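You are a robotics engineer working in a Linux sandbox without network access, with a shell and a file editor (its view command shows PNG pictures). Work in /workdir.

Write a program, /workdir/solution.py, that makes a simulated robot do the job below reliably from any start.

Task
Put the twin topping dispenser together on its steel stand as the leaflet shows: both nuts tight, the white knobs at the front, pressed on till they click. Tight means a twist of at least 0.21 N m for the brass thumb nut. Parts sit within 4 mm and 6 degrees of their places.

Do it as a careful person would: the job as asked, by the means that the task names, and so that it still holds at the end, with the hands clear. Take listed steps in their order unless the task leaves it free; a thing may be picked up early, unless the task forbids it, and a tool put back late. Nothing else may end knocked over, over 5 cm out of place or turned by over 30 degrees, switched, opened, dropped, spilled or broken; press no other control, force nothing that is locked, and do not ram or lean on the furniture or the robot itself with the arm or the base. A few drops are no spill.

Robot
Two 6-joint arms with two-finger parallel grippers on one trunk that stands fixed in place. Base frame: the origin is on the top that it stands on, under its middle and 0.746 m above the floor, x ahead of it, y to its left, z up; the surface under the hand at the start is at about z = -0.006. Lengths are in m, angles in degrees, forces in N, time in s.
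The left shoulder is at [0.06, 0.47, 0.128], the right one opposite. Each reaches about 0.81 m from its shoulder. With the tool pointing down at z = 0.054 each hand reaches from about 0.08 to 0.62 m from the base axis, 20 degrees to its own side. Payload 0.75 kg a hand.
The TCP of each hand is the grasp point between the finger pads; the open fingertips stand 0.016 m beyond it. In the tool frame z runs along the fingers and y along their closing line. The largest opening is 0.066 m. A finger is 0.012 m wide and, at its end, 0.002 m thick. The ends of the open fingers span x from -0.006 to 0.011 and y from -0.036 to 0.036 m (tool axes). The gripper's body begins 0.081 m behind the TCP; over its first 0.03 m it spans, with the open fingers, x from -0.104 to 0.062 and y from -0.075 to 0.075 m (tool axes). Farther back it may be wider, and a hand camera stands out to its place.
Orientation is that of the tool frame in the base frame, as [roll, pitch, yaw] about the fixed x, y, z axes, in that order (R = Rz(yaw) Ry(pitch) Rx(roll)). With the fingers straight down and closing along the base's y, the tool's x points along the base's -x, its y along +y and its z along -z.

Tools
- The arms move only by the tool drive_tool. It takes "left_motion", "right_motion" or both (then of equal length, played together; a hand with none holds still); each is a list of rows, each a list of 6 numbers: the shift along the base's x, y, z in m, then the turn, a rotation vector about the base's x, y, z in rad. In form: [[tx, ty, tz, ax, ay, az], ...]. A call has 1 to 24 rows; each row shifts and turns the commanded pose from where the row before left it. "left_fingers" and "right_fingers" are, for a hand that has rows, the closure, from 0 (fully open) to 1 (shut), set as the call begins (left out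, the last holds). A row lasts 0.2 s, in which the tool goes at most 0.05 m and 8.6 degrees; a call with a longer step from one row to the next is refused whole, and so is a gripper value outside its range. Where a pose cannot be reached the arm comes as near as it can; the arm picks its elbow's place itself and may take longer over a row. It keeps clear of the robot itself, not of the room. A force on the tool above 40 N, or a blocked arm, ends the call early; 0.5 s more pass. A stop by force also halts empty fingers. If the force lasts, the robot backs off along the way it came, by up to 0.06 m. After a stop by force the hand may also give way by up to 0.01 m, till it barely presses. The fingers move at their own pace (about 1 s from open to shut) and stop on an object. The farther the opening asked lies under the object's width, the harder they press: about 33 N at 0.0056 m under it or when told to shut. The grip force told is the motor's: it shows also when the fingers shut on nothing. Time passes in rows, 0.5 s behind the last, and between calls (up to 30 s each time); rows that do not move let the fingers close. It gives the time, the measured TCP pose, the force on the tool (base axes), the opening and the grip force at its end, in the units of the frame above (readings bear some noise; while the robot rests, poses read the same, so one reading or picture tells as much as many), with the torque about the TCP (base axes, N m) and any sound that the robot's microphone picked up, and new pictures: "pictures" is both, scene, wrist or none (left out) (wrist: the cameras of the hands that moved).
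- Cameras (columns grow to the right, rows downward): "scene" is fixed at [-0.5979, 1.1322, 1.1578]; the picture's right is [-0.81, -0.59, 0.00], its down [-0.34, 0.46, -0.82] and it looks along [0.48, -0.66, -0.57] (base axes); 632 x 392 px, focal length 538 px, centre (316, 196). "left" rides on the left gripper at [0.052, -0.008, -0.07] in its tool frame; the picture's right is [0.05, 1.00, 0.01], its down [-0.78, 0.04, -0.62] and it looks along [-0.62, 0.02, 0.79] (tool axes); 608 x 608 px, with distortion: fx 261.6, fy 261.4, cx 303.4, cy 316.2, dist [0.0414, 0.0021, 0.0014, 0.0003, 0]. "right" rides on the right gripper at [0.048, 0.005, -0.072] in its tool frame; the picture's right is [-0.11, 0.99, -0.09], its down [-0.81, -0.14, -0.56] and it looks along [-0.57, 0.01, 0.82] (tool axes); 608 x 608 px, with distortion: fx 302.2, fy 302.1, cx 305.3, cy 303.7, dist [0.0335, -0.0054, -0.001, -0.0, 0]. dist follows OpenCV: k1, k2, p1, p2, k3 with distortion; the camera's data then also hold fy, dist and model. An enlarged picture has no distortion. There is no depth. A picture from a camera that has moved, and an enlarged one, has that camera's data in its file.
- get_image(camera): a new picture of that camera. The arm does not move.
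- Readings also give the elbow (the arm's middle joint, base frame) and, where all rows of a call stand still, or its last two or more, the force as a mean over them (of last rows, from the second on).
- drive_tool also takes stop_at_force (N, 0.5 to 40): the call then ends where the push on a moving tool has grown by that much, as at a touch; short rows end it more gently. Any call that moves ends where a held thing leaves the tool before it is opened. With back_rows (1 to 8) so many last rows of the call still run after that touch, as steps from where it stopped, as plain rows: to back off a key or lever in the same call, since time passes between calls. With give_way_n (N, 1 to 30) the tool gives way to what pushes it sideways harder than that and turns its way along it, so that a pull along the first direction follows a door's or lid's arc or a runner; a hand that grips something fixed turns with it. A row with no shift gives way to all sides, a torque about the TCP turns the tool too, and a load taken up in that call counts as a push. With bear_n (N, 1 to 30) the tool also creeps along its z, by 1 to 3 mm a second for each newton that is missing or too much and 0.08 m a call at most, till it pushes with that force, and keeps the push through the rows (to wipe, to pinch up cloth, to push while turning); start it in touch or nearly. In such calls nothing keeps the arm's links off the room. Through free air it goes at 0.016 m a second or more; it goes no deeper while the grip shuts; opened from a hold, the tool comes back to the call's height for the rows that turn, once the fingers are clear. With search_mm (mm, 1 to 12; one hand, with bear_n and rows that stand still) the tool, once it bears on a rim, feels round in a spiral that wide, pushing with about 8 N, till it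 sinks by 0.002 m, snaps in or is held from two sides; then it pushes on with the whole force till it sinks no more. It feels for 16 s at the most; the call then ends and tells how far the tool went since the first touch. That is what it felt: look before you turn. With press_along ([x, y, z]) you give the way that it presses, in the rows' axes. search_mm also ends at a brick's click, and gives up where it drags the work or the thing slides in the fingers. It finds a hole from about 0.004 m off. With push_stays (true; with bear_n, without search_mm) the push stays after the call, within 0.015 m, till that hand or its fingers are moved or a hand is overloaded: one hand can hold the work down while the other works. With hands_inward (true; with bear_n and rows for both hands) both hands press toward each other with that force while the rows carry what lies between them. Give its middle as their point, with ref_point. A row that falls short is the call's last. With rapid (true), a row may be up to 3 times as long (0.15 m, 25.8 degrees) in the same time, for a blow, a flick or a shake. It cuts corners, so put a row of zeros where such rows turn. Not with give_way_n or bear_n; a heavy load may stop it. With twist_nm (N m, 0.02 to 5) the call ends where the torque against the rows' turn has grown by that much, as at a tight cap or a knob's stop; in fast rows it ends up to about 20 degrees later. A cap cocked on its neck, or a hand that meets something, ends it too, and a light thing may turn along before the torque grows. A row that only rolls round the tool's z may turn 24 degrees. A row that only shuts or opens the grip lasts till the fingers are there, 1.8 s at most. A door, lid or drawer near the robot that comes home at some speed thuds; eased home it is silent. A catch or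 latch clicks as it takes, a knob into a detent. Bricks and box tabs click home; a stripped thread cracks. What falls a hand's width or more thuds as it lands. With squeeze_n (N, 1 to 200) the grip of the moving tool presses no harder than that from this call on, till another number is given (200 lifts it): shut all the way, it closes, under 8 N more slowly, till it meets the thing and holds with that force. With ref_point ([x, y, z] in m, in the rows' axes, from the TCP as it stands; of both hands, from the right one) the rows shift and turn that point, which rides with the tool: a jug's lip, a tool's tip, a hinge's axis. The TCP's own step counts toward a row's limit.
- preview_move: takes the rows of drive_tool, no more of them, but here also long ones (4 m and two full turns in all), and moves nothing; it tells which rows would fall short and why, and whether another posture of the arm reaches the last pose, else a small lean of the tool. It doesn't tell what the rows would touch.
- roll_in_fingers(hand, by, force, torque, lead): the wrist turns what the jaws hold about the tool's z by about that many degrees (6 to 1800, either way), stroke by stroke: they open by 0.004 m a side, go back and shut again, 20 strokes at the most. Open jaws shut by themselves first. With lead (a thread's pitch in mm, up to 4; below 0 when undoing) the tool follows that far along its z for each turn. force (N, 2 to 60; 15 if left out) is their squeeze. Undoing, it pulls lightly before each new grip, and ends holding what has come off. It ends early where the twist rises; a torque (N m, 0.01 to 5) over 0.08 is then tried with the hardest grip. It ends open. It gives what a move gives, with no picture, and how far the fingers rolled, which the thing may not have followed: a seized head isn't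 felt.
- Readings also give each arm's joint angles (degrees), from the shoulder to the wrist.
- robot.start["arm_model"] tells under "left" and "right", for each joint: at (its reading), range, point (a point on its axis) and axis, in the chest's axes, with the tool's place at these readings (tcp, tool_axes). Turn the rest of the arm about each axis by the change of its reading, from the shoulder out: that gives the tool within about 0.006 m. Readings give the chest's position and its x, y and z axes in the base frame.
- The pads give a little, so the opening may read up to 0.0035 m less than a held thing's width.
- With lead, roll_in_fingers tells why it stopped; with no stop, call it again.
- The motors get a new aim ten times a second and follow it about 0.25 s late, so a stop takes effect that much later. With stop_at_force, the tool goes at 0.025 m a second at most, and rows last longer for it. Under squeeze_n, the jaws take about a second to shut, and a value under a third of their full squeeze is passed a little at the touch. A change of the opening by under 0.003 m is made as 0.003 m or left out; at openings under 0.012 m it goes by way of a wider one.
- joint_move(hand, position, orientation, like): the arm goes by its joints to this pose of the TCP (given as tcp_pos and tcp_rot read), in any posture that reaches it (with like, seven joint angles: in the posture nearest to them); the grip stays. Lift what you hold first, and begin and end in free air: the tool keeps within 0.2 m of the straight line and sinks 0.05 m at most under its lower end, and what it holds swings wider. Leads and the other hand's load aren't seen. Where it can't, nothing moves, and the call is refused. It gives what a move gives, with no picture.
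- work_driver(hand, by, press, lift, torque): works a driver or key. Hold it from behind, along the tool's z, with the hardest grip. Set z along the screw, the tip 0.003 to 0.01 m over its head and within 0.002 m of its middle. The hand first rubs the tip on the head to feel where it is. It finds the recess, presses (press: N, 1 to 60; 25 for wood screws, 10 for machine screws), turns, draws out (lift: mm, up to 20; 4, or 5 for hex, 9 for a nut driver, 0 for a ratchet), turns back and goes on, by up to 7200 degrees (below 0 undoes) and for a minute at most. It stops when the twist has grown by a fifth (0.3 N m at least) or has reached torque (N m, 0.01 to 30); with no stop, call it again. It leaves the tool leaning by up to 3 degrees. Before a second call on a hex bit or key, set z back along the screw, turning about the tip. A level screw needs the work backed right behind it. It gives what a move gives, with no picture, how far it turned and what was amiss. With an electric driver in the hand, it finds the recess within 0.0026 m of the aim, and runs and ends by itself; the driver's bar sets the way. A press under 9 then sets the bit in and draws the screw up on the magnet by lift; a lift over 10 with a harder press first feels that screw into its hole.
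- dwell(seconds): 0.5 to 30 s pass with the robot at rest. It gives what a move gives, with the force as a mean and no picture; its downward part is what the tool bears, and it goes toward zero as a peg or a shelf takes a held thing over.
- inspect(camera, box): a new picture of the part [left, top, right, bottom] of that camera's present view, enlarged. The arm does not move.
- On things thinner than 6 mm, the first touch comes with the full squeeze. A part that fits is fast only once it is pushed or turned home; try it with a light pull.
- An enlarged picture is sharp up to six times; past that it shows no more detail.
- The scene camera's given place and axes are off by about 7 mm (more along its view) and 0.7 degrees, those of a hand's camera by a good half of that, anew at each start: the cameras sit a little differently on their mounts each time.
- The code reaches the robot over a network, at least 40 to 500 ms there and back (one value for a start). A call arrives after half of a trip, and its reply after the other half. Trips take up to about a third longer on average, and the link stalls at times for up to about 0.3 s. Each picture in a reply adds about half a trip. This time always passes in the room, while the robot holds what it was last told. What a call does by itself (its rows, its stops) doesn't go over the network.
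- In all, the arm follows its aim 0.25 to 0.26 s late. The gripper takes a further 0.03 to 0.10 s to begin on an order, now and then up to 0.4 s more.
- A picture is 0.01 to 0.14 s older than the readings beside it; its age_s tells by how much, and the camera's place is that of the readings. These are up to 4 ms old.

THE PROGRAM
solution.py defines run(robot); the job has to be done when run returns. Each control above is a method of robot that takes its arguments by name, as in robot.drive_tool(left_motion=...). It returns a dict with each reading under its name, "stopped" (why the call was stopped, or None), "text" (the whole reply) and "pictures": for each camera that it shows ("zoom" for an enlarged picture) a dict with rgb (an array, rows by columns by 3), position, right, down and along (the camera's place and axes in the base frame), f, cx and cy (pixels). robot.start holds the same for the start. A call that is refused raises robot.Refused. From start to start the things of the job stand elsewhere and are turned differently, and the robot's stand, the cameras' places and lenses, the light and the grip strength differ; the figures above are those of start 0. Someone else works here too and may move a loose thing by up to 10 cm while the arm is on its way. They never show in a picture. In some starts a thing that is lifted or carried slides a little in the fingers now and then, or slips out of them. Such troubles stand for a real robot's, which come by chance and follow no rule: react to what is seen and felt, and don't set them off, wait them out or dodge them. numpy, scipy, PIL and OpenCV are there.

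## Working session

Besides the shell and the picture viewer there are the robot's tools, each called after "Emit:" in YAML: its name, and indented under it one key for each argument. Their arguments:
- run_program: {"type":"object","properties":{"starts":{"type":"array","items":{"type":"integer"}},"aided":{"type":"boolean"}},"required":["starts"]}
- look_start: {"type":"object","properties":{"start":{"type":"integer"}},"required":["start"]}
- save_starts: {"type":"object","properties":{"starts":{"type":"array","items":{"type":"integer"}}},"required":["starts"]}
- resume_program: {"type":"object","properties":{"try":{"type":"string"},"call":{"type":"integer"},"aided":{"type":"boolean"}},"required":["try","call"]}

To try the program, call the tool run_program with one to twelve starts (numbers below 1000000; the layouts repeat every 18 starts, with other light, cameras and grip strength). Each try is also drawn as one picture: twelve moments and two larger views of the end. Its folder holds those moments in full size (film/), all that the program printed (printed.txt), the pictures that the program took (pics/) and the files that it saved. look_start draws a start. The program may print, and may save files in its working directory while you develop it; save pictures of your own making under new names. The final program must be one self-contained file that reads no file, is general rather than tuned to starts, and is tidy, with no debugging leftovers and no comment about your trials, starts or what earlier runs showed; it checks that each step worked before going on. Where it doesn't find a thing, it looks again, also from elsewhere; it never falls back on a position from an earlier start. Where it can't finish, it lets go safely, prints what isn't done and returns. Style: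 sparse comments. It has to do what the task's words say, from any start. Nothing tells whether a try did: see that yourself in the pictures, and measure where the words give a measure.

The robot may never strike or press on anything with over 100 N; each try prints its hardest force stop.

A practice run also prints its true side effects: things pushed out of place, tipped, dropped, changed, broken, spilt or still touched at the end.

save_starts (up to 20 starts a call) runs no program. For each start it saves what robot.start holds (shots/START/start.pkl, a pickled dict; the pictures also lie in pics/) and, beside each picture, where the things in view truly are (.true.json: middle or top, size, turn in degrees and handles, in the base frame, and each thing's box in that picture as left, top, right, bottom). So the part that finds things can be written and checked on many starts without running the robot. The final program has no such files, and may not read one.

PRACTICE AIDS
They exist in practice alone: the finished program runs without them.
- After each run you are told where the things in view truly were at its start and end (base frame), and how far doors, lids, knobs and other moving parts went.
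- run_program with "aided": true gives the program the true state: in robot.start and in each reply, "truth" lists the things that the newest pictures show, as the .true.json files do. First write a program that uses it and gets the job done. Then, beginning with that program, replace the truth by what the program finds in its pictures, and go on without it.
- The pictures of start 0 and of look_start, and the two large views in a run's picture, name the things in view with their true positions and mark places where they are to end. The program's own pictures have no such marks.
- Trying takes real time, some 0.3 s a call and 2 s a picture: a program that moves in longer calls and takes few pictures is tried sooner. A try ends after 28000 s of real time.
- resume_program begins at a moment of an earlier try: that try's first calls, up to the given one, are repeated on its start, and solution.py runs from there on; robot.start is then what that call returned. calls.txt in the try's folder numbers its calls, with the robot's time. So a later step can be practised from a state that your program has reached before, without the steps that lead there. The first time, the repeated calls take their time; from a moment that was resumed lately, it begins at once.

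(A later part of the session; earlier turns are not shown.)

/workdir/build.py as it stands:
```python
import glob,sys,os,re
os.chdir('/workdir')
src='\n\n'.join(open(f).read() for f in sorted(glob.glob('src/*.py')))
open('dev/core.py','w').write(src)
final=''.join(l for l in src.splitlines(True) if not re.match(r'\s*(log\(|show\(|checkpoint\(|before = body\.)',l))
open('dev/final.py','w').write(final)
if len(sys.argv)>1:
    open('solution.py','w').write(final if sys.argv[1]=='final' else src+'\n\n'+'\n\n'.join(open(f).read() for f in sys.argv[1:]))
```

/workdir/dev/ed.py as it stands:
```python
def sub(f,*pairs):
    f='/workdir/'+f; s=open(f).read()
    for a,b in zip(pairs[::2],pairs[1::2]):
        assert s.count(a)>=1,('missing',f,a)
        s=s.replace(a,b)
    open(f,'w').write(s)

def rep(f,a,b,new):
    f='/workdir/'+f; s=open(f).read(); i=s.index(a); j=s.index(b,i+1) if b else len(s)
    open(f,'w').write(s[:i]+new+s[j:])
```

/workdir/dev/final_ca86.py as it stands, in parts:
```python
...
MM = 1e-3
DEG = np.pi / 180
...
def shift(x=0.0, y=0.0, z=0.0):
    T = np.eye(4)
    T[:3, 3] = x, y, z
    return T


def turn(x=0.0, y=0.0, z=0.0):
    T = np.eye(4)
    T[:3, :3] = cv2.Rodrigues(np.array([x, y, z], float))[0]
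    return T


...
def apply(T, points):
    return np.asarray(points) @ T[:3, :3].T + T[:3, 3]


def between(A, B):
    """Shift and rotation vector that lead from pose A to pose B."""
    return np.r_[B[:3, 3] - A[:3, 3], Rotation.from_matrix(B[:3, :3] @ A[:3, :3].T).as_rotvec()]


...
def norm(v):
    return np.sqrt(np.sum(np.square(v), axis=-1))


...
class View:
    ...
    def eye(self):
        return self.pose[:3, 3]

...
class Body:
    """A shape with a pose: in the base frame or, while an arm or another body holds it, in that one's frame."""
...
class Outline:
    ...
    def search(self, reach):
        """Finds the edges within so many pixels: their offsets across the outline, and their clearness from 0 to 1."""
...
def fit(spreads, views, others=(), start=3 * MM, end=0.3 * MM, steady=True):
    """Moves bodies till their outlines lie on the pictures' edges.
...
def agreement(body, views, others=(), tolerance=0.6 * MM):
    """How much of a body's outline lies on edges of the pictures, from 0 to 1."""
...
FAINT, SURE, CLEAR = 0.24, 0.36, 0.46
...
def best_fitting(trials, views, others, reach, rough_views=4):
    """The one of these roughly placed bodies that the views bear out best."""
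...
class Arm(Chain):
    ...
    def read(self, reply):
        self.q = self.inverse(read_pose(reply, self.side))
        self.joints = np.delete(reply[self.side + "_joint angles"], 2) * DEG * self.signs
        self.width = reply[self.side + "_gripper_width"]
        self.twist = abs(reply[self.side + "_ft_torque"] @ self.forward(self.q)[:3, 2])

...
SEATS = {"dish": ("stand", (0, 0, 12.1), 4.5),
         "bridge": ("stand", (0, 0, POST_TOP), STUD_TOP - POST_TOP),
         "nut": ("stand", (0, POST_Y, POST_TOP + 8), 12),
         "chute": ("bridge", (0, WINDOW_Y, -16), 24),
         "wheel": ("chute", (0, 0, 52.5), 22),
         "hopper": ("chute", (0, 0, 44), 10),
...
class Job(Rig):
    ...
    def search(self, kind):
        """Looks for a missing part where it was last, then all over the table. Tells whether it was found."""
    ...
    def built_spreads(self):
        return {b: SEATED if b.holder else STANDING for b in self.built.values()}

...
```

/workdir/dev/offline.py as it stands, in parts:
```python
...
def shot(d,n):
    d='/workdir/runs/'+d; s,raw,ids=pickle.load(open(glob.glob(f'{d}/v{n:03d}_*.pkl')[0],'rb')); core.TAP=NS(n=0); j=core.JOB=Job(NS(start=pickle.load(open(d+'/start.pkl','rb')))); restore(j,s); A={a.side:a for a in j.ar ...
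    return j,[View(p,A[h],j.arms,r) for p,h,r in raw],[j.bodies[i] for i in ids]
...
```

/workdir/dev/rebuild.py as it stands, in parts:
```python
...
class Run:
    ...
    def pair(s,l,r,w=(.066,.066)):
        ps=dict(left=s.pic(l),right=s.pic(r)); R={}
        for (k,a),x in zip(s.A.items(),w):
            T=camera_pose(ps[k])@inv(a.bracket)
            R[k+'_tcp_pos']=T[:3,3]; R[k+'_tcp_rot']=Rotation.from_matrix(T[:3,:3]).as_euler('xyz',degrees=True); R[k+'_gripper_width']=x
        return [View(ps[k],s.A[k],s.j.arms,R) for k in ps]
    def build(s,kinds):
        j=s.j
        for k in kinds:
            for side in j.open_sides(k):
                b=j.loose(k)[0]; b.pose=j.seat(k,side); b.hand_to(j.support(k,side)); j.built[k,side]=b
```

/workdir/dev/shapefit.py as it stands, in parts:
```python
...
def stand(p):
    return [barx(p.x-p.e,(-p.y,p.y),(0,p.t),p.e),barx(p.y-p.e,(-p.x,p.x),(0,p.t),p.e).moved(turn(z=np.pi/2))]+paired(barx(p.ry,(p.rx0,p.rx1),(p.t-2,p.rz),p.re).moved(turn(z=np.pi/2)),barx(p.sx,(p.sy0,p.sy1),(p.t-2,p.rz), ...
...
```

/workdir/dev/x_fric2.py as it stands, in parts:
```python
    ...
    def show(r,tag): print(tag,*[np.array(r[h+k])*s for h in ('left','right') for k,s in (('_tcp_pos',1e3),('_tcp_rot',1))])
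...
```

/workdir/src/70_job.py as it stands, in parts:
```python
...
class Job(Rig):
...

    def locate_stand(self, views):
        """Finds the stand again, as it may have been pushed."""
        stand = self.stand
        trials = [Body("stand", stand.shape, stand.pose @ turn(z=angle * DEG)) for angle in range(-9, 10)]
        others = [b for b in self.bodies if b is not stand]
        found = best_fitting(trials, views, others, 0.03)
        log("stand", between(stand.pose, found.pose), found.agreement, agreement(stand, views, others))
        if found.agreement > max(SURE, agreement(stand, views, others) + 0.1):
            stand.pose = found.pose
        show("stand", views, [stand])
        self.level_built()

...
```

```bash
cd /workdir && sed -n 464,700p src/70_job.py; cat dev/t_165.py; cat dev/offline.py; cat dev/rebuild.py
```

```text
    def sits_right(self, kind, side, views):
        body, released = self.built[kind, side], self.built[kind, side].pose
        self.level_built()
        seat = inv(body.holder.placed) @ self.seat(kind, side)
        rolls = range(0, 60, 12) if kind == "wheel" else [0]
        refit(body, [seat @ turn(x=roll * DEG) for roll in rolls] + [released], views, self.bodies, 0.6)
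        fit({**self.built_spreads(), body: ADRIFT}, views, self.bodies, 1.5 * MM, 0.25 * MM, steady=False)
        miss, body.agreement = between(seat, body.pose), agreement(body, views, self.bodies, 0.8 * MM)
        askew = np.arccos(body.pose[0, 0]) if kind == "wheel" else norm(miss[3:])
        log("seated", miss, body.agreement)
        show("seated", views, [body, body.holder])
        if kind in FASTENED:
            return body.agreement > UNSEEN and norm(miss[:3]) < 5 * MM
        return body.agreement > UNSEEN and norm(miss[:3]) < 3.5 * MM and miss[2] < 2 * MM and askew < 4.5 * DEG

    def check(self, kind, side, arm):
        """Looks whether a part sits in its seat. If not, it counts as loose again, unless it is fastened."""
        body, watcher = self.built[kind, side], self.other(arm)
        spots, radius = [self.seat(kind, side)[:3, 3]], max(0.07, body.shape.radius)
        views = self.watch(watcher, [watcher.q], spots, radius) + [self.view(arm)]
        right = self.sits_right(kind, side, views)
        if not right:
            self.locate_stand([self.view(a) for a in self.arms])
            views += self.watch(watcher, viewpoints(self, watcher, body.stack()[:2], spots, radius, 3), spots, radius)
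            right = self.sits_right(kind, side, views)
        if kind in FASTENED:
            self.faults += [] if right else [f"a {kind} is fast, but not seen in its place"]
            body.pose = inv(body.holder.placed) @ self.seat(kind, side)
        elif not right:
            self.built.pop((kind, side)).hand_to(None)
            raise Lost(body, "is not in its seat") if body.agreement < UNSEEN else Failed(f"a {kind} does not sit right")
        self.level_built()

    def open_sides(self, kind):
        return [side for side in ((0,) if COUNTS[kind] == 1 else (1, -1)) if (kind, side) not in self.built]

    def imagined(self, body, side):
        """The job as it will stand with this part in its seat."""
        ahead, seated = copy.copy(self), Body(body.kind, body.shape, self.seat(body.kind, side))
        ahead.built = {**self.built, (body.kind, side): seated}
        ahead.bodies = [seated if b is body else b for b in self.bodies]
        return ahead

    def choose(self, kind):
        """The part of a kind to be moved next, the side that it is for, and the transfers that take it there."""
        options = []
        for body, side in itertools.product(self.loose(kind), self.open_sides(kind)):
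            chain, cost = self.plan(body, side)
            ahead = self.imagined(body, side)
            twin = sum(ahead.plan(*pair)[1] for pair in zip(ahead.loose(kind), ahead.open_sides(kind)) if chain)
            farther_first = -apart(chain[-1].pose, shift(*chain[-1].arm.shoulder))[0] if chain else 0
            options.append((cost + min(twin, 1000) + 3 * farther_first, body, side, chain))
        return min(options, key=lambda option: option[0])[1:]

    def stranded(self):
        """The first loose part that no hand could bring to its seat when its turn comes."""
        ahead = self
        for kind in SEATS:
            while ahead.open_sides(kind):
                if not ahead.loose(kind):
                    return None
                body, side, chain = ahead.choose(kind)
                if not chain:
                    return body
                ahead = ahead.imagined(body, side)

    def way_to_the_open(self, body, crowded):
        places = [pose for pose in interim_poses(self, body) if pose[0, 3] < 0.42 and apart(pose, crowded.pose)[0] > 0.15]
        return transfers(self, body, places, shift(z=0.04), askew=not body.fallen)[0] if places else []

    def make_room(self, body):
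        """Moves a part that is hard to get at into the open, or else one that is in its way. Tells whether it could."""
        others = sorted((b for kind in SEATS for b in self.loose(kind)), key=lambda b: apart(b.pose, body.pose)[0] - b.shape.high[2])
        for mover in [body] + [b for b in others if b is not body][:3]:
            for arm, grip, pose in [] if mover in self.moved_aside else self.way_to_the_open(mover, body):
                log("== room", body.kind, mover.kind, arm.side, pose[:3, 3])
                self.pick(mover, arm, grip)
                self.put_down(arm, pose)
                self.moved_aside.add(mover)
                return True
        return False

    def install(self, kind):
        """Puts a part of this kind in its seat, or else one transfer nearer to it."""
        if not self.loose(kind):
            raise Failed(f"a {kind} is nowhere to be seen")
        body, side, chain = self.choose(kind)
        if not chain:
            raise Lost(body, "is out of both hands' reach")
        (arm, grip, pose), *later = chain
        log("==", kind, side, arm.side, len(later), "lean", np.arccos(-grip.pose[2, 2]) / DEG, grip.width, (arm.readings(pose @ grip.pose) / DEG).round().tolist())
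        if kind == "knob" and not self.faces_as_thought(body):
            return
        self.pick(body, arm, grip)
        self.setbacks.append(pose @ grip.pose)
        if later:
            self.put_down(arm, pose)
        else:
            self.put_in(body, side, arm, pose)
        self.setbacks.pop()

    def put_in(self, body, side, arm, pose):
        kind = body.kind
        if kind == "knob":
            self.click_on(body, side, arm, pose)
        else:
            self.lower_in(body, side, arm, pose)
        if kind == "nut":
            self.screw_on(body, side, arm)
        else:
            arm.let_go()
        self.back_off(arm, arm.grip)
        body.pose = min((body.pose @ T for T in same_poses(kind) if kind != "wheel"),
                        key=lambda T: apart(T, self.seat(kind, side))[1], default=body.pose)
        body.hand_to(self.support(kind, side))
        self.built[kind, side] = body
        if kind in FASTENED:
            self.locate_stand([self.view(a) for a in self.arms])
        self.check(kind, side, arm)
        if kind == "knob":
            self.check("hopper", side, arm)

    def prepare(self, due):
        """Sees to it that every part is known and within reach. One that isn't found is looked for again when it is due."""
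        for kind in SEATS:
            while len(self.loose(kind)) < len(self.open_sides(kind)) and (kind == due or not self.missed[kind]):
                checkpoint()
                if not self.search(kind):
                    self.missed[kind] += 1
                    break
        for _ in range(4):
            if not (body := self.stranded()) or not self.make_room(body):
                break

    def assemble(self):
        tries, trouble = collections.Counter(), None
        while kinds := [kind for kind in SEATS if self.open_sides(kind)]:
            checkpoint()
            due = kinds[0]
            if tries[due] > 4 + 4 * COUNTS[due] or self.missed[due] > 2:
                raise Failed(trouble or f"too many tries with a {due}")
            try:
                if trouble:
                    self.free_hands()
                    self.locate_stand(self.look_around(self.stand.pose[:3, 3]))
                if trouble or not tries:
                    self.prepare(due)
                self.install(due)
                trouble = None
            except Exception as mishap:
                log("FAILED", mishap if isinstance(mishap, Failed) else traceback.format_exc()[-500:])
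                print(f"Setback: {mishap}.")
                trouble = mishap
                if isinstance(mishap, Lost):
                    self.bodies.remove(mishap.body)
                    self.last_seen[mishap.body.kind] = mishap.body.pose[:2, 3]
            tries[due] += 1

    def withdraw(self):
        """Lays aside what the hands still hold and parks them, as far as that can be done."""
        for arm in self.arms * 2:
                self.free_hands()
                self.park(arm)

    def report(self):
        undone = [f"the {SIDE_NAMES[side]}{kind} is not in place" for kind in SEATS for side in self.open_sides(kind)]
        return "Not done: " + "; ".join(self.faults + undone) if self.faults or undone else "The dispenser is put together."


def run(robot):
    job = Job(robot)
    try:
        job.survey()
        job.assemble()
    except Exception as trouble:
        job.faults.append(str(trouble))
    job.withdraw()
    print(job.report())
from rebuild import *
r=Run('083_start165'); j=r.j; r.build(list(SEATS)[:-1]); S=j.stand.pose; w=(.044,.066)
print(S[:3,3]*1e3,heading(S)/DEG)
for side,(a,b,c,d) in ((-1,(869,870,872,871)),(1,(925,926,928,927))):
    j.locate_stand(r.pair(a,b,w)); print(' stand',fmt(between(S,j.stand.pose)))
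    print(j.sits_right('knob',side,r.pair(c,d,w)[::-1]),fmt(between(S,j.stand.pose)))
j.locate_stand(r.pair(929,930,w))
V=r.pair(928,927,w)[::-1]+[r.pair(928,n,w)[1] for n in (933,937,940)]
print(j.sits_right('knob',1,V),fmt(between(S,j.stand.pose)))
V=r.pair(942,941,w)[::-1]
print(j.sits_right('hopper',1,V),fmt(between(S,j.stand.pose)))
j.locate_stand(r.pair(943,944,w))
V+=[r.pair(942,n,w)[1] for n in (947,952,956)]
print(j.sits_right('hopper',1,V),fmt(between(S,j.stand.pose)))
import sys; sys.path.insert(0,'/workdir/dev')
from data import *; import core
exec(open('/workdir/dev/x_dev.py').read(),core.__dict__); from core import *
def job_of(d):
    rig,V=load(d); st=pickle.load(open(f'/workdir/runs/{d}/log.pkl','rb'))[0]; core.TAP=NS(n=0); j=core.JOB=Job(NS(start=st)); j.table=rig.table
    for a,b in zip(j.arms,rig.arms): a.set_errors(b.errors); a.q=a.posture(*PARKED)
    j.scale,F=pickle.load(open(f'/workdir/runs/{d}/found.pkl','rb')); j.bodies=[Body(k,shape_of(k,j.scale),p) for k,p in F]; j.stand=j.built['stand',0]=j.bodies[0]
    return j
def shot(d,n):
    d='/workdir/runs/'+d; s,raw,ids=pickle.load(open(glob.glob(f'{d}/v{n:03d}_*.pkl')[0],'rb')); core.TAP=NS(n=0); j=core.JOB=Job(NS(start=pickle.load(open(d+'/start.pkl','rb')))); restore(j,s); A={a.side:a for a in j.arms}
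    return j,[View(p,A[h],j.arms,r) for p,h,r in raw],[j.bodies[i] for i in ids]
def overlay(job,v,bodies,k=2,crop=(0,1,0,1),gamma=.55):
    im=(255*(v.rgb[...,::-1]/255.)**gamma).astype(np.uint8); im=cv2.resize(im,None,fx=k,fy=k,interpolation=cv2.INTER_CUBIC)
    for j,b in enumerate(bodies):
        for p in Outline(v,b,job.bodies,gap=5).pixels: cv2.circle(im,tuple((((p+.5)*k-.5)*16).astype(int)),12,(0,255,255) if j else (255,0,255),-1,cv2.LINE_AA,4)
    h=im.shape[0]; return im[::-1,::-1][int(h*crop[0]):int(h*crop[1]),int(h*crop[2]):int(h*crop[3])]
def at(d,n):
    d='/workdir/runs/'+d; core.TAP=NS(n=0); j=core.JOB=Job(NS(start=pickle.load(open(d+'/start.pkl','rb')))); restore(j,pickle.load(open(f'{d}/c{n}.pkl','rb'))); return j
def why(j,b,pose=None):
    pose=b.placed if pose is None else pose
    for a in j.arms:
        for g in grips_of(b.kind,j.scale):
            T=pose@g.pose; s=[float(a.strain(x)) for x in (T,shift(z=.05)@T,pose@g.backed(.03))]
            if s[0]<np.inf:
                q=a.readings(T); R=robot_bodies(a,q,g.opening(.012))
                G=sorted((round(gap_between(r,(o.shape,o.placed),.02)*1e3),i,o.kind) for i,r in enumerate(R[:4]) for o in j.bodies if o is not b)
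                print(a.side,round(np.arccos(-T[2,2])/DEG),round(g.width*1e3),np.round(s,1),(q/DEG).round(),[x for x in G if x[0]<20][:3],a.kept_out(q,g.opening(.012)))
import sys,re,json; sys.path.insert(0,'/workdir/dev')
from offline import *
core.show=lambda *a,**k:None
class Run:
    def __init__(s,name):
        s.d='/workdir/runs/'+name; s.st=pickle.load(open(f'/workdir/shots/{name.split("start")[1]}/start.pkl','rb'))
        s.P=dict((int(re.search(r'(\d+)_',f.split('/')[-1])[1]),f) for f in glob.glob(s.d+'/pics/*.json'))
        core.TAP=NS(n=0); s.j=j=core.JOB=Job(NS(start=s.st)); s.A={a.side:a for a in j.arms}
        if os.path.exists(s.d+'/survey.pkl'): restore(j,pickle.load(open(s.d+'/survey.pkl','rb'))); return
        N=sorted(s.P)[1:23]; V=sum((s.pair(l,r) for l,r in zip(N[::2],N[1::2])),[])
        it=iter(V); j.park=j.drive=lambda *a,**k:None; j.view=lambda a:next(it); j.survey()
        pickle.dump(state(j),open(s.d+'/survey.pkl','wb')); pickle.dump(s.st,open(s.d+'/start.pkl','wb'))
    def pic(s,n):
        p=json.load(open(s.P[n])); p['rgb']=cv2.imread(s.P[n][:-4]+'png')[...,::-1]; return p
    def pair(s,l,r,w=(.066,.066)):
        ps=dict(left=s.pic(l),right=s.pic(r)); R={}
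        for (k,a),x in zip(s.A.items(),w):
            T=camera_pose(ps[k])@inv(a.bracket)
            R[k+'_tcp_pos']=T[:3,3]; R[k+'_tcp_rot']=Rotation.from_matrix(T[:3,:3]).as_euler('xyz',degrees=True); R[k+'_gripper_width']=x
        return [View(ps[k],s.A[k],s.j.arms,R) for k in ps]
    def build(s,kinds):
        j=s.j
        for k in kinds:
            for side in j.open_sides(k):
                b=j.loose(k)[0]; b.pose=j.seat(k,side); b.hand_to(j.support(k,side)); j.built[k,side]=b
```

```bash
cd /workdir && grep -n "^def \|^class \|^SURE" src/*.py | sed -n 1,200p | grep -i -n "fit\|agreement\|SURE\|class Body\|Outline" ; python3 - <<'E'
import re
s=open('/workdir/dev/final_ca86.py').read()
for name in ('def agreement','def best_fitting','def fit\(','def refit','class Body'):
    m=re.search(r'^'+name+r'.*?(?=^\S)',s[:],re.S|re.M)
    i=re.search(r'^'+name,s,re.M).start()
    j=re.search(r'^(def|class) ',s[i+5:],re.M).start()+i+5
    print(s[i:j])
E
```

```text
54:src/40_fit.py:3:class Body:
55:src/40_fit.py:36:def hidden(eye, points, blockers):
56:src/40_fit.py:50:class Outline:
57:src/40_fit.py:112:def fit(spreads, views, others=(), start=3 * MM, end=0.3 * MM, steady=True):
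58:src/40_fit.py:156:def agreement(body, views, others=(), tolerance=0.6 * MM):
59:src/40_fit.py:165:def refit(body, guesses, views, others, good=0.52):
60:src/40_fit.py:186:def best_views(body, views, others, count):
70:src/45_find.py:125:def best_fitting(trials, views, others, reach, rough_views=4):
def agreement(body, views, others=(), tolerance=0.6 * MM):
    """How much of a body's outline lies on edges of the pictures, from 0 to 1."""
    weights = [np.zeros(15)]
    for outline in filter(None, (Outline(view, body, others) for view in views)):
        width = np.clip(tolerance / outline.pixel_size, 0.9, 4)
        weights.append(outline.search(int(3 * width)).misses(width)[1])
    return np.concatenate(weights).mean()



def best_fitting(trials, views, others, reach, rough_views=4):
    """The one of these roughly placed bodies that the views bear out best."""
    def fitted(body):
        if views and not body.agreement:
            fit({body: LYING}, views, others, 2 * MM, 0.5 * MM)
            body.agreement = agreement(body, views, others)
        return body.agreement

    def beside(body, x=0, y=0, angle=0):
        return Body(body.kind, body.shape, stepped(body.pose, np.r_[x, y, level - body.pose[2, 3], 0, 0, angle]))

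    level = trials[0].pose[2, 3]
    best = max(sorted(trials, key=lambda body: -slide(body, views[:rough_views], reach))[:4], key=fitted)
    turned = [beside(best, angle=arc * MM / best.shape.radius) for arc in range(-2, 3)]
    best = max(best, max(turned, key=lambda body: slide(body, views, 0.012)), key=fitted)
    if FAINT < best.agreement < CLEAR:
        steps = [7 * MM * direction(heading(best.pose) + quarter * np.pi / 2, 0)[:2] for quarter in range(4)]
        best = max(best, *(beside(best, *step) for step in steps), key=fitted)
    return best



def fit(spreads, views, others=(), start=3 * MM, end=0.3 * MM, steady=True):
    """Moves bodies till their outlines lie on the pictures' edges.

    Each body is tied to its present pose by its spread, given in the base frame. Unless the views are steady they are
    corrected as well, which makes the bodies' poses exact relative to each other.
    """
    bodies = list(spreads)
    stations = {}
    for view in views:
        stations.setdefault(view.joints[view.arm].round(3).tobytes(), []).append(view)
    stiffness = np.concatenate(list(spreads.values()) + [VIEW_SPREAD * (1e-3 if steady else 1)] * len(stations)) ** -2
    state = np.zeros(len(stiffness))
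    for tolerance in np.geomspace(start, end, int(np.log2(start / end) * 1.3) + 2):
        outlines = []
        for (j, station), body in itertools.product(enumerate(stations.values(), len(bodies)), bodies):
            stack = [b for b in body.stack() if b in spreads]
            columns = np.concatenate([6 * i + np.arange(6) for i in [j, *map(bodies.index, stack)]])
            for outline in filter(None, (Outline(view, body, others) for view in station)):
                width = np.clip(tolerance / outline.pixel_size, 0.8, 16)
                outlines.append((outline.search(int(3 * width) + 2), width, stack, columns))
        for _ in range(4):
            normal, pull = np.diag(stiffness), -stiffness * state
            for outline, width, stack, columns in outlines:
                view, points, slope = outline.view, outline.points(), outline.gradients()
                miss, weight = outline.misses(width)
                pivots = [view.eye] + [b.pose_in(view)[:3, 3] for b in stack]
                effect = np.hstack([np.c_[slope, np.cross(points - pivot, slope)] for pivot in pivots])
                effect[:, :6] *= -1
                weighted = effect.T * weight / (1.5 * width) ** 2
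                normal[np.ix_(columns, columns)] += weighted @ effect
                pull[columns] += weighted @ miss
            steps = np.linalg.solve(normal, pull)
            state += steps
            steps = steps.reshape(-1, 6)
            for body, step in zip(bodies, steps):
                pose = body.pose_in(views[-1])
                axis = pose[:3, :3] @ ROUND_ABOUT.get(body.kind, (0, 0, 0))
                step[3:] -= axis * (axis @ step[3:])
                body.pose = inv(body.frame(views[-1])) @ stepped(pose, step)
            for station, step in zip(stations.values(), steps[len(bodies):]):
                for view in station:
                    view.pose = stepped(view.pose, step)



def refit(body, guesses, views, others, good=0.52):
    """Fits a body from one guess of its pose after the other, till it fits well. Tells how well the best one does."""
    results = []

    def attempt(guess):
        body.pose = guess
        fit({body: ADRIFT}, views, others, 3.5 * MM, 0.5 * MM)
        results.append((agreement(body, views, others, 0.8 * MM), body.pose))
        return max(results, key=lambda result: result[0])

    for guess in guesses:
        score, body.pose = attempt(guess)
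        if score > good:
            break
    # most of the dish's outline fits as well when it is shifted lengthwise
    for guess in [body.pose @ shift(y=y * MM) for y in (-7, 7) if body.kind == "dish"]:
        score, body.pose = attempt(guess)
    return score



class Body:
    """A shape with a pose: in the base frame or, while an arm or another body holds it, in that one's frame."""

    def __init__(self, kind, shape, pose):
        self.kind, self.shape, self.pose = kind, shape, pose
        self.holder, self.agreement = None, 0.0

    @property
    def placed(self):
        return self.holder.placed @ self.pose if self.holder else self.pose

    @property
    def middle(self):
        return apply(self.placed, self.shape.middle)

    @property
    def fallen(self):
        return bool(self.placed[2, 2] < 0.9)

    def frame(self, view):
        return self.holder.pose_in(view) if self.holder else np.eye(4)

    def pose_in(self, view):
        return self.frame(view) @ self.pose

    def hand_to(self, holder):
        self.pose, self.holder = inv(holder.placed) @ self.placed if holder else self.placed, holder

    def stack(self):
        """This body and those that it rests on."""
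        return [self] + (self.holder.stack() if isinstance(self.holder, Body) else [])


<stdin>:3: SyntaxWarning: invalid escape sequence '\('
```

```bash
cd /workdir && (time python3 dev/t_165.py) 2>&1 | tail -30; ls runs/*/v*_stand.pkl | wc -l; ls runs/*/v*_stand.pkl | cut -d/ -f2 | sort | uniq -c | tail -50; nproc
```

```text
[386.64  22.91  -1.58] -3.668309099582543
0 stand [-4.6 0.2 0.2 | -0.0 0.0 0.5] 0.476 0.497
 stand [0.0 0.0 0.0 | 0.0 0.0 0.0]
0 seated [-0.1 0.6 -0.5 | 0.0 -0.0 -0.5] 0.758
True [0.6 -0.9 -0.0 | 0.0 0.0 0.3]
0 stand [-6.0 0.8 1.0 | 0.0 0.0 -0.5] 0.582 0.407
 stand [-5.4 -0.1 1.0 | 0.0 0.0 -0.3]
0 seated [5.7 0.5 -0.1 | -0.0 0.5 -0.1] 0.71
False [-5.0 -0.7 1.0 | 0.0 0.0 -0.7]
0 stand [-0.5 0.5 0.4 | 0.0 0.0 0.5] 0.603 0.468
0 seated [5.9 0.9 -2.0 | -0.0 0.6 0.3] 0.642
False [-4.4 -0.7 1.3 | 0.0 0.0 -1.0]
0 seated [6.0 0.3 -1.7 | 0.1 0.2 0.3] 0.715
False [-4.5 -0.9 1.3 | 0.0 0.0 -1.3]
0 stand [-1.1 0.6 0.0 | 0.0 0.0 0.8] 0.55 0.406
0 refit [0.42, 0.44]
0 seated [4.7 -1.7 1.4 | 2.7 -2.4 -1.5] 0.461
False [-4.5 -0.5 1.4 | 0.0 0.0 -1.5]

real	0m8.635s
user	0m14.946s
sys	0m0.696s
248
      1 049_start10
      2 055_start12
      4 060_start13
      4 060_start15
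      4 060_start16
      4 060_start17
      4 060_start6
      4 063_start14
     11 065_start10
      8 065_start11
      7 065_start12
      7 065_start2
     14 065_start3
      6 067_start108
      4 067_start109
      4 067_start110
      5 067_start111
      8 067_start112
      4 067_start113
      2 068_start110
      5 069_start112
      5 069_start114
      5 069_start115
     15 069_start116
      4 069_start117
      4 069_start118
      4 070_start119
      4 070_start120
      4 070_start121
      7 070_start122
      4 070_start123
      4 070_start124
      2 071_start120
      8 072_start125
      7 072_start126
      8 072_start127
      4 072_start128
      6 072_start130
      4 072_start138
      4 075_start129
      5 075_start131
     10 075_start132
      5 075_start133
      6 075_start134
      5 075_start135
      2 076_start132
2
```

```bash
cd /workdir && cat > dev/t_stand.py <<'E'
import sys,os; os.environ['OMP_NUM_THREADS']='1'; os.environ['OPENBLAS_NUM_THREADS']='1'
from rebuild import *
core.log=lambda *a,**k:None
def whole(j,V,pose):
    keep={b:b.pose for b in j.built.values()}
    j.stand.pose=pose
    raw=np.mean([agreement(b,V,j.bodies) for b in keep])
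    fit(j.built_spreads(),V,j.bodies,1.5*MM,.5*MM)
    a=np.mean([agreement(b,V,j.bodies) for b in keep]); p=j.stand.pose
    for b in keep: b.pose=keep[b]
    return raw,a,p
def study(name,j,V):
    st=j.stand; S=st.pose; others=[b for b in j.bodies if b is not st]
    found=best_fitting([Body("stand",st.shape,S@turn(z=a*DEG)) for a in range(-9,10)],V,others,.03)
    old=agreement(st,V,others); d=between(S,found.pose)
    if norm(d[:2])<2.5*MM and abs(d[5])<1.5*DEG: print(name,len(j.built),'same',round(found.agreement,2),round(old,2),flush=True); return
    a,b=whole(j,V,S),whole(j,V,found.pose)
    print(name,len(j.built),'MOVE' if found.agreement>max(SURE,old+.1) else 'keep',fmt(d),'bare %.2f/%.2f'%(old,found.agreement),'raw %.2f/%.2f fit %.2f/%.2f'%(a[0],b[0],a[1],b[1]),fmt(between(a[2],b[2])),flush=True)
if sys.argv[1]=='165':
    r=Run('083_start165'); j=r.j; r.build(list(SEATS)[:-1]); w=(.044,.066)
    for p in ((869,870),(925,926),(929,930),(943,944)): study(str(p),j,r.pair(*p,w))
else:
    for f in sorted(glob.glob('/workdir/runs/*/v*_stand.pkl'))[int(sys.argv[1])::2]:
        d,n=f.split('/')[-2],int(f.split('/')[-1][1:4])
        try: j,V,B=shot(d,n)
        except Exception as e: print(d,n,'ERR',e); continue
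        study(f'{d}/{n}',j,V)
E
cd dev && python3 t_stand.py 165; (timeout 520 python3 t_stand.py 0 > /tmp/s0.txt 2>&1 & timeout 520 python3 t_stand.py 1 > /tmp/s1.txt 2>&1; wait); cat /tmp/s0.txt /tmp/s1.txt | grep -c same;  cat /tmp/s0.txt /tmp/s1.txt | grep -v same | sort | cut -c1-190 | head -90
```

```text
(869, 870) 13 keep [-4.6 0.2 0.2 | -0.0 0.0 0.5] bare 0.50/0.48 raw 0.35/0.20 fit 0.42/0.29 [-3.9 0.6 0.2 | -0.0 0.0 1.0]
(925, 926) 13 MOVE [-5.4 -0.1 0.9 | 0.0 0.0 -0.2] bare 0.39/0.57 raw 0.41/0.23 fit 0.51/0.29 [-6.2 0.0 0.9 | 0.0 0.0 -0.6]
(929, 930) 13 MOVE [-5.4 -0.2 0.9 | 0.0 0.0 -0.2] bare 0.39/0.58 raw 0.42/0.22 fit 0.51/0.28 [-6.1 -0.2 0.9 | 0.0 0.0 -0.7]
(943, 944) 13 MOVE [-5.6 -0.1 0.8 | 0.1 0.0 -0.6] bare 0.42/0.55 raw 0.40/0.21 fit 0.52/0.28 [-6.7 0.1 0.8 | 0.0 0.0 -1.4]
196
060_start15 104 ERR list index out of range
065_start10 123 ERR list index out of range
065_start10 132 ERR list index out of range
065_start10/212 3 keep [2.9 0.3 -0.3 | 0.1 0.0 -0.0] bare 0.42/0.40 raw 0.51/0.40 fit 0.58/0.57 [0.5 0.0 -0.2 | 0.1 0.0 0.2]
065_start10/481 4 keep [2.5 0.3 -0.5 | 0.0 0.0 -0.1] bare 0.44/0.42 raw 0.55/0.36 fit 0.57/0.56 [1.3 0.2 -0.5 | 0.0 0.0 0.4]
065_start10/719 5 keep [3.1 2.1 -1.5 | -0.2 -0.0 -0.4] bare 0.35/0.45 raw 0.49/0.33 fit 0.58/0.48 [2.8 2.8 -1.4 | -0.2 -0.0 -0.2]
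065_start11 106 ERR list index out of range
065_start11 112 ERR list index out of range
065_start11 118 ERR list index out of range
065_start12 100 ERR list index out of range
065_start12 109 ERR list index out of range
065_start2 106 ERR list index out of range
065_start3 101 ERR list index out of range
065_start3 110 ERR list index out of range
065_start3 119 ERR list index out of range
065_start3 127 ERR list index out of range
065_start3 136 ERR list index out of range
065_start3 144 ERR list index out of range
067_start111/286 4 keep [-2.6 0.5 0.6 | 0.1 -0.0 1.1] bare 0.60/0.60 raw 0.50/0.49 fit 0.58/0.58 [-0.7 0.2 0.5 | 0.1 -0.0 0.3]
067_start112 100 ERR list index out of range
069_start112 105 ERR list index out of range
069_start115/881 12 keep [-4.0 -0.0 -0.8 | -0.0 -0.0 -2.2] bare 0.59/0.47 raw 0.46/0.26 fit 0.52/0.39 [-3.8 0.1 -0.7 | -0.0 -0.0 -2.0]
069_start116 100 ERR list index out of range
069_start116 101 ERR list index out of range
069_start116 103 ERR list index out of range
069_start116 104 ERR list index out of range
069_start116 105 ERR list index out of range
069_start117 105 ERR list index out of range
069_start117 112 ERR list index out of range
070_start120/808 12 keep [1.4 -0.6 -0.7 | -0.0 -0.0 -1.7] bare 0.46/0.41 raw 0.21/0.25 fit 0.34/0.36 [0.4 -0.1 -0.6 | -0.0 -0.0 -0.6]
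070_start122 106 ERR list index out of range
070_start122 111 ERR list index out of range
070_start123/991 13 keep [-5.0 0.7 -0.2 | 0.0 0.0 0.2] bare 0.52/0.46 raw 0.29/0.16 fit 0.38/0.25 [-5.0 0.1 -0.3 | 0.0 0.0 0.4]
070_start124/844 13 keep [-5.1 -3.3 1.0 | 0.0 -0.0 -1.2] bare 0.47/0.53 raw 0.36/0.21 fit 0.45/0.33 [-2.5 -2.4 1.1 | 0.0 -0.0 -0.4]
071_start120/816 12 keep [-5.0 0.9 0.5 | -0.0 0.0 1.7] bare 0.56/0.58 raw 0.39/0.25 fit 0.49/0.35 [-5.0 0.7 0.5 | -0.0 0.0 2.0]
072_start125 105 ERR list index out of range
072_start125 112 ERR list index out of range
072_start126 103 ERR list index out of range
072_start127 113 ERR list index out of range
072_start127 127 ERR list index out of range
072_start128/929 13 keep [-4.5 -0.1 0.1 | -0.0 0.0 -2.0] bare 0.36/0.40 raw 0.31/0.22 fit 0.42/0.30 [-4.4 -0.7 0.1 | -0.0 0.0 -1.7]
072_start130 107 ERR list index out of range
072_start130 115 ERR list index out of range
072_start138/883 12 keep [-4.8 0.6 -0.3 | -0.0 0.0 -0.3] bare 0.48/0.49 raw 0.41/0.27 fit 0.50/0.36 [-5.1 0.6 -0.3 | -0.0 0.0 -0.7]
075_start129/849 13 keep [-4.9 1.0 -0.4 | -0.0 0.0 -0.3] bare 0.43/0.52 raw 0.39/0.20 fit 0.46/0.27 [-6.0 0.8 -0.3 | -0.0 0.0 -0.7]
075_start132 103 ERR list index out of range
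075_start132 105 ERR list index out of range
075_start132 107 ERR list index out of range
075_start132 115 ERR list index out of range
075_start132 120 ERR list index out of range
075_start133 101 ERR list index out of range
075_start133/390 4 keep [-3.7 2.5 -0.7 | -0.0 -0.0 -0.0] bare 0.40/0.39 raw 0.48/0.26 fit 0.50/0.46 [-3.0 1.6 -0.7 | -0.0 -0.0 -0.3]
```

```bash
cd /workdir && grep -H " stand \[" runs/0[67]*/printed.txt runs/0[67]*/log.txt 2>/dev/null | python3 -c "
import sys,re
n=0
for l in sys.stdin:
    m=re.search(r'stand \[(\S+) (\S+) (\S+) \| (\S+) (\S+) (\S+)\] (\S+) (\S+)',l)
    if not m: continue
    v=list(map(float,m.groups())); n+=1
    if v[6]>max(.4,v[7]+.1) and (abs(complex(v[0],v[1]))>3 or abs(v[5])>1.5): print(l.strip()[5:])
print(n)
"; grep -n "^SURE\|SURE =\|SURE," src/*.py
```

```text
060_start17/log.txt:103 stand [-1.4 -5.9 1.1 | -0.0 0.1 0.0] 0.658 0.372
060_start17/log.txt:123 stand [-1.7 -5.2 0.0 | 0.0 0.0 -0.5] 0.573 0.287
067_start112/log.txt:320 stand [-10.1 -1.9 2.6 | -0.0 -0.0 -6.6] 0.556 0.0466
067_start112/log.txt:330 stand [-3.5 -2.7 -1.5 | 0.0 -0.0 0.2] 0.681 0.448
067_start112/log.txt:344 stand [4.5 -0.9 -0.0 | 0.0 0.0 -2.1] 0.478 0.362
069_start112/log.txt:315 stand [4.3 0.1 1.1 | -0.0 -0.0 -2.0] 0.509 0.338
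070_start120/log.txt:808 stand [-3.8 1.6 -0.9 | -0.0 -0.0 -1.0] 0.479 0.29
070_start120/log.txt:890 stand [3.4 -0.3 0.7 | -0.0 0.0 1.7] 0.707 0.271
072_start125/log.txt:106 stand [-3.8 -15.3 1.4 | 0.0 0.0 -1.1] 0.535 0.199
072_start127/log.txt:913 stand [-5.2 0.4 0.3 | -0.0 -0.0 -0.2] 0.56 0.339
072_start127/log.txt:919 stand [5.7 1.3 0.1 | 0.0 0.0 0.8] 0.676 0.37
075_start132/log.txt:1031 stand [4.0 0.1 0.5 | 0.0 -0.0 1.5] 0.636 0.245
254
src/45_find.py:16:FAINT, SURE, CLEAR = 0.24, 0.36, 0.46
src/70_job.py:451:        if found.agreement > max(SURE, agreement(stand, views, others) + 0.1):
```

```bash
cd /workdir && python3 - <<'E'
exec(open('/workdir/dev/ed.py').read())
sub('src/70_job.py','''    def locate_stand(self, views):
        """Finds the stand again, as it may have been pushed."""
        stand = self.stand
        trials = [Body("stand", stand.shape, stand.pose @ turn(z=angle * DEG)) for angle in range(-9, 10)]
        others = [b for b in self.bodies if b is not stand]
        found = best_fitting(trials, views, others, 0.03)
        log("stand", between(stand.pose, found.pose), found.agreement, agreement(stand, views, others))
        if found.agreement > max(SURE, agreement(stand, views, others) + 0.1):
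            stand.pose = found.pose
        show("stand", views, [stand])
''','''    def try_stand_at(self, guess, views):
        """How well all that is built fits the views from this guess of the stand's pose, and the pose that it comes to."""
        before = {body: body.pose for body in self.built.values()}
        self.stand.pose = guess
        fit(self.built_spreads(), views, self.bodies, 1.5 * MM, 0.5 * MM)
        result = np.mean([agreement(body, views, self.bodies) for body in before]), self.stand.pose
        for body, pose in before.items():
            body.pose = pose
        return result

    def locate_stand(self, views):
        """Finds the stand again, as it may have been pushed. Its own edges look alike, so the parts on it have a say."""
        stand = self.stand
        trials = [Body("stand", stand.shape, stand.pose @ turn(z=angle * DEG)) for angle in range(-9, 10)]
        found = best_fitting(trials, views, [b for b in self.bodies if b is not stand], 0.03)
        if found.agreement > SURE:
            unmoved, *moved = (self.try_stand_at(guess, views) for guess in
                               [stand.pose] + [found.pose @ shift(x * MM) for x in (-5, 0, 5)])
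            score, pose = max(moved, key=lambda result: result[0])
            log("stand", between(stand.pose, unmoved[1]), unmoved[0], between(stand.pose, pose), score)
            stand.pose = pose if score > unmoved[0] + 0.04 else unmoved[1]
        show("stand", views, [stand])
''')
E
python3 build.py && cat > dev/t_stand2.py <<'E'
import sys,os,time; os.environ['OMP_NUM_THREADS']='1'; os.environ['OPENBLAS_NUM_THREADS']='1'
from rebuild import *
core.log=lambda *a,**k:None
bf=core.best_fitting; LAST=[]
def spy(*a,**k):
    LAST[:]=[bf(*a,**k)]; return LAST[0]
core.best_fitting=spy
def err(S,P): return max(norm((apply(S,p)-apply(P,p))[:2]) for p in ((0,.06,0),(0,-.06,0)))/MM
def study(name,j,V):
    st=j.stand; keep={b:b.pose for b in j.built.values()}; S=st.pose; others=[b for b in j.bodies if b is not st]; out=[]; t=time.time()
    for d in (np.eye(4),shift(5*MM),shift(9*MM,4*MM)@turn(z=4*DEG)):
        for b in keep: b.pose=keep[b]
        st.pose=S@d; a=agreement(st,V,others); j.locate_stand(V); f=LAST[0]
        out+=[err(S,f.pose if f.agreement>max(SURE,a+.1) else S@d),err(S,st.pose)]
    print(name,len(keep),len(V),' '.join('%.1f'%x for x in out),'%.1f'%((time.time()-t)/3),flush=True)
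if sys.argv[1]=='165':
    r=Run('083_start165'); j=r.j; r.build(list(SEATS)[:-1]); w=(.044,.066); S=j.stand.pose
    for p in ((869,870),(925,926),(929,930),(943,944)): j.stand.pose=S; study('165/%d'%p[0],j,r.pair(*p,w))
else:
    for f in sorted(glob.glob('/workdir/runs/0[67]*/v*_stand.pkl'))[::-1][int(sys.argv[1])::2]:
        d,n=f.split('/')[-2],int(f.split('/')[-1][1:].split('_')[0])
        try: j,V,B=shot(d,n)
        except Exception as e: print(d,n,'ERR',e); continue
        study(f'{d}/{n}',j,V)
E
cd dev && python3 t_165.py; python3 t_stand2.py 165; (timeout 480 python3 t_stand2.py 0 > /tmp/s0.txt 2>&1 & timeout 480 python3 t_stand2.py 1 > /tmp/s1.txt 2>&1; wait); python3 - <<'E'
import numpy as np
L=[l.split() for f in ('/tmp/s0.txt','/tmp/s1.txt') for l in open(f)]
print(len(L),sum('ERR' in l for l in L)); L=[l for l in L if 'ERR' not in l]
A=np.array([l[3:] for l in L],float)
print('mean',A.mean(0).round(2)); print('>3mm',(A>3).sum(0)); print('max',A.max(0))
for l,a in sorted(zip(L,A.tolist())):
    if max(a[1],a[3],a[5])>2.5: print(*l)
E
```

```text
[386.64  22.91  -1.58] -3.668309099582543
0 stand [-0.4 -0.6 -0.0 | 0.0 0.0 0.2] 0.418 [-0.4 -0.5 0.2 | -0.0 0.0 0.3] 0.419
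 stand [-0.4 -0.6 -0.0 | 0.0 0.0 0.2]
0 seated [-0.1 0.7 -0.5 | 0.0 -0.0 -0.6] 0.758
True [0.1 -0.9 -0.0 | 0.0 0.0 0.3]
0 stand [0.8 0.7 0.0 | 0.0 -0.0 -0.2] 0.512 [0.6 0.7 1.0 | 0.0 0.0 -0.1] 0.503
 stand [1.0 -0.3 -0.0 | 0.0 -0.0 0.1]
0 seated [0.2 0.4 -0.3 | 0.0 0.2 -0.1] 0.716
True [0.6 -0.2 -0.0 | 0.0 -0.0 0.1]
0 stand [0.5 0.2 0.0 | 0.0 -0.0 -0.1] 0.517 [0.2 0.1 0.9 | 0.0 0.0 0.1] 0.51
0 seated [-0.1 0.7 -0.2 | 0.0 0.0 -0.3] 0.72
True [0.8 -0.3 -0.0 | 0.0 -0.0 0.1]
0 seated [-0.2 -0.2 -0.2 | 0.1 -0.0 0.2] 0.714
True [0.8 -0.3 -0.0 | 0.0 0.0 0.1]
0 stand [0.4 0.0 0.0 | 0.0 -0.0 -0.0] 0.518 [0.0 -0.1 0.9 | 0.0 -0.0 -0.0] 0.516
0 seated [-0.1 -0.2 -0.4 | -0.0 -0.0 -0.0] 0.725
True [1.2 0.2 0.0 | 0.0 0.0 0.2]
165/869 13 2 0.0 0.8 0.5 0.4 0.4 0.4 2.4
165/925 13 2 5.6 0.8 5.7 0.7 5.6 1.3 2.6
165/929 13 2 5.6 0.7 5.7 0.7 5.6 1.2 2.5
165/943 13 2 6.2 0.7 5.8 1.2 2.3 0.6 2.6
128 0
mean [0.   0.57 0.92 0.77 1.29 0.92 2.39]
>3mm [ 0  2  7  4 12  5 24]
max [ 0.6  6.5  7.4  6.5 13.8 13.8  6. ]
069_start117/1051 12 2 0.0 0.6 5.7 4.4 1.1 0.7 2.8
070_start120/808 12 2 0.0 5.7 5.0 5.0 6.2 5.8 1.8
070_start121/351 4 2 0.0 0.1 0.1 0.1 5.2 8.8 1.1
072_start127/913 13 2 0.0 6.5 7.4 6.5 7.7 6.7 2.7
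072_start128/855 12 2 0.0 0.2 5.0 5.0 13.8 13.8 1.3
072_start130/497 4 2 0.0 1.7 1.8 2.1 2.3 2.6 1.1
075_start133/933 12 2 0.0 0.9 0.0 0.6 13.8 13.8 2.1
075_start135/896 12 2 0.0 2.3 2.2 2.6 0.8 2.1 2.8
```

```bash
cd /workdir && python3 build.py final && md5sum solution.py && cp solution.py dev/final_v3.py && diff dev/final_ca86.py solution.py
```

```text
bc969ea49cfafdb7fb4982d4df449881  solution.py
2079a2080,2089
>     def try_stand_at(self, guess, views):
>         """How well all that is built fits the views from this guess of the stand's pose, and the pose that it comes to."""
>         before = {body: body.pose for body in self.built.values()}
>         self.stand.pose = guess
>         fit(self.built_spreads(), views, self.bodies, 1.5 * MM, 0.5 * MM)
>         result = np.mean([agreement(body, views, self.bodies) for body in before]), self.stand.pose
>         for body, pose in before.items():
>             body.pose = pose
>         return result
> 
2081c2091
<         """Finds the stand again, as it may have been pushed."""
---
>         """Finds the stand again, as it may have been pushed. Its own edges look alike, so the parts on it have a say."""
2084,2087c2094,2099
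<         others = [b for b in self.bodies if b is not stand]
<         found = best_fitting(trials, views, others, 0.03)
<         if found.agreement > max(SURE, agreement(stand, views, others) + 0.1):
<             stand.pose = found.pose
---
>         found = best_fitting(trials, views, [b for b in self.bodies if b is not stand], 0.03)
>         if found.agreement > SURE:
>             unmoved, *moved = (self.try_stand_at(guess, views) for guess in
>                                [stand.pose] + [found.pose @ shift(x * MM) for x in (-5, 0, 5)])
>             score, pose = max(moved, key=lambda result: result[0])
>             stand.pose = pose if score > unmoved[0] + 0.04 else unmoved[1]
```

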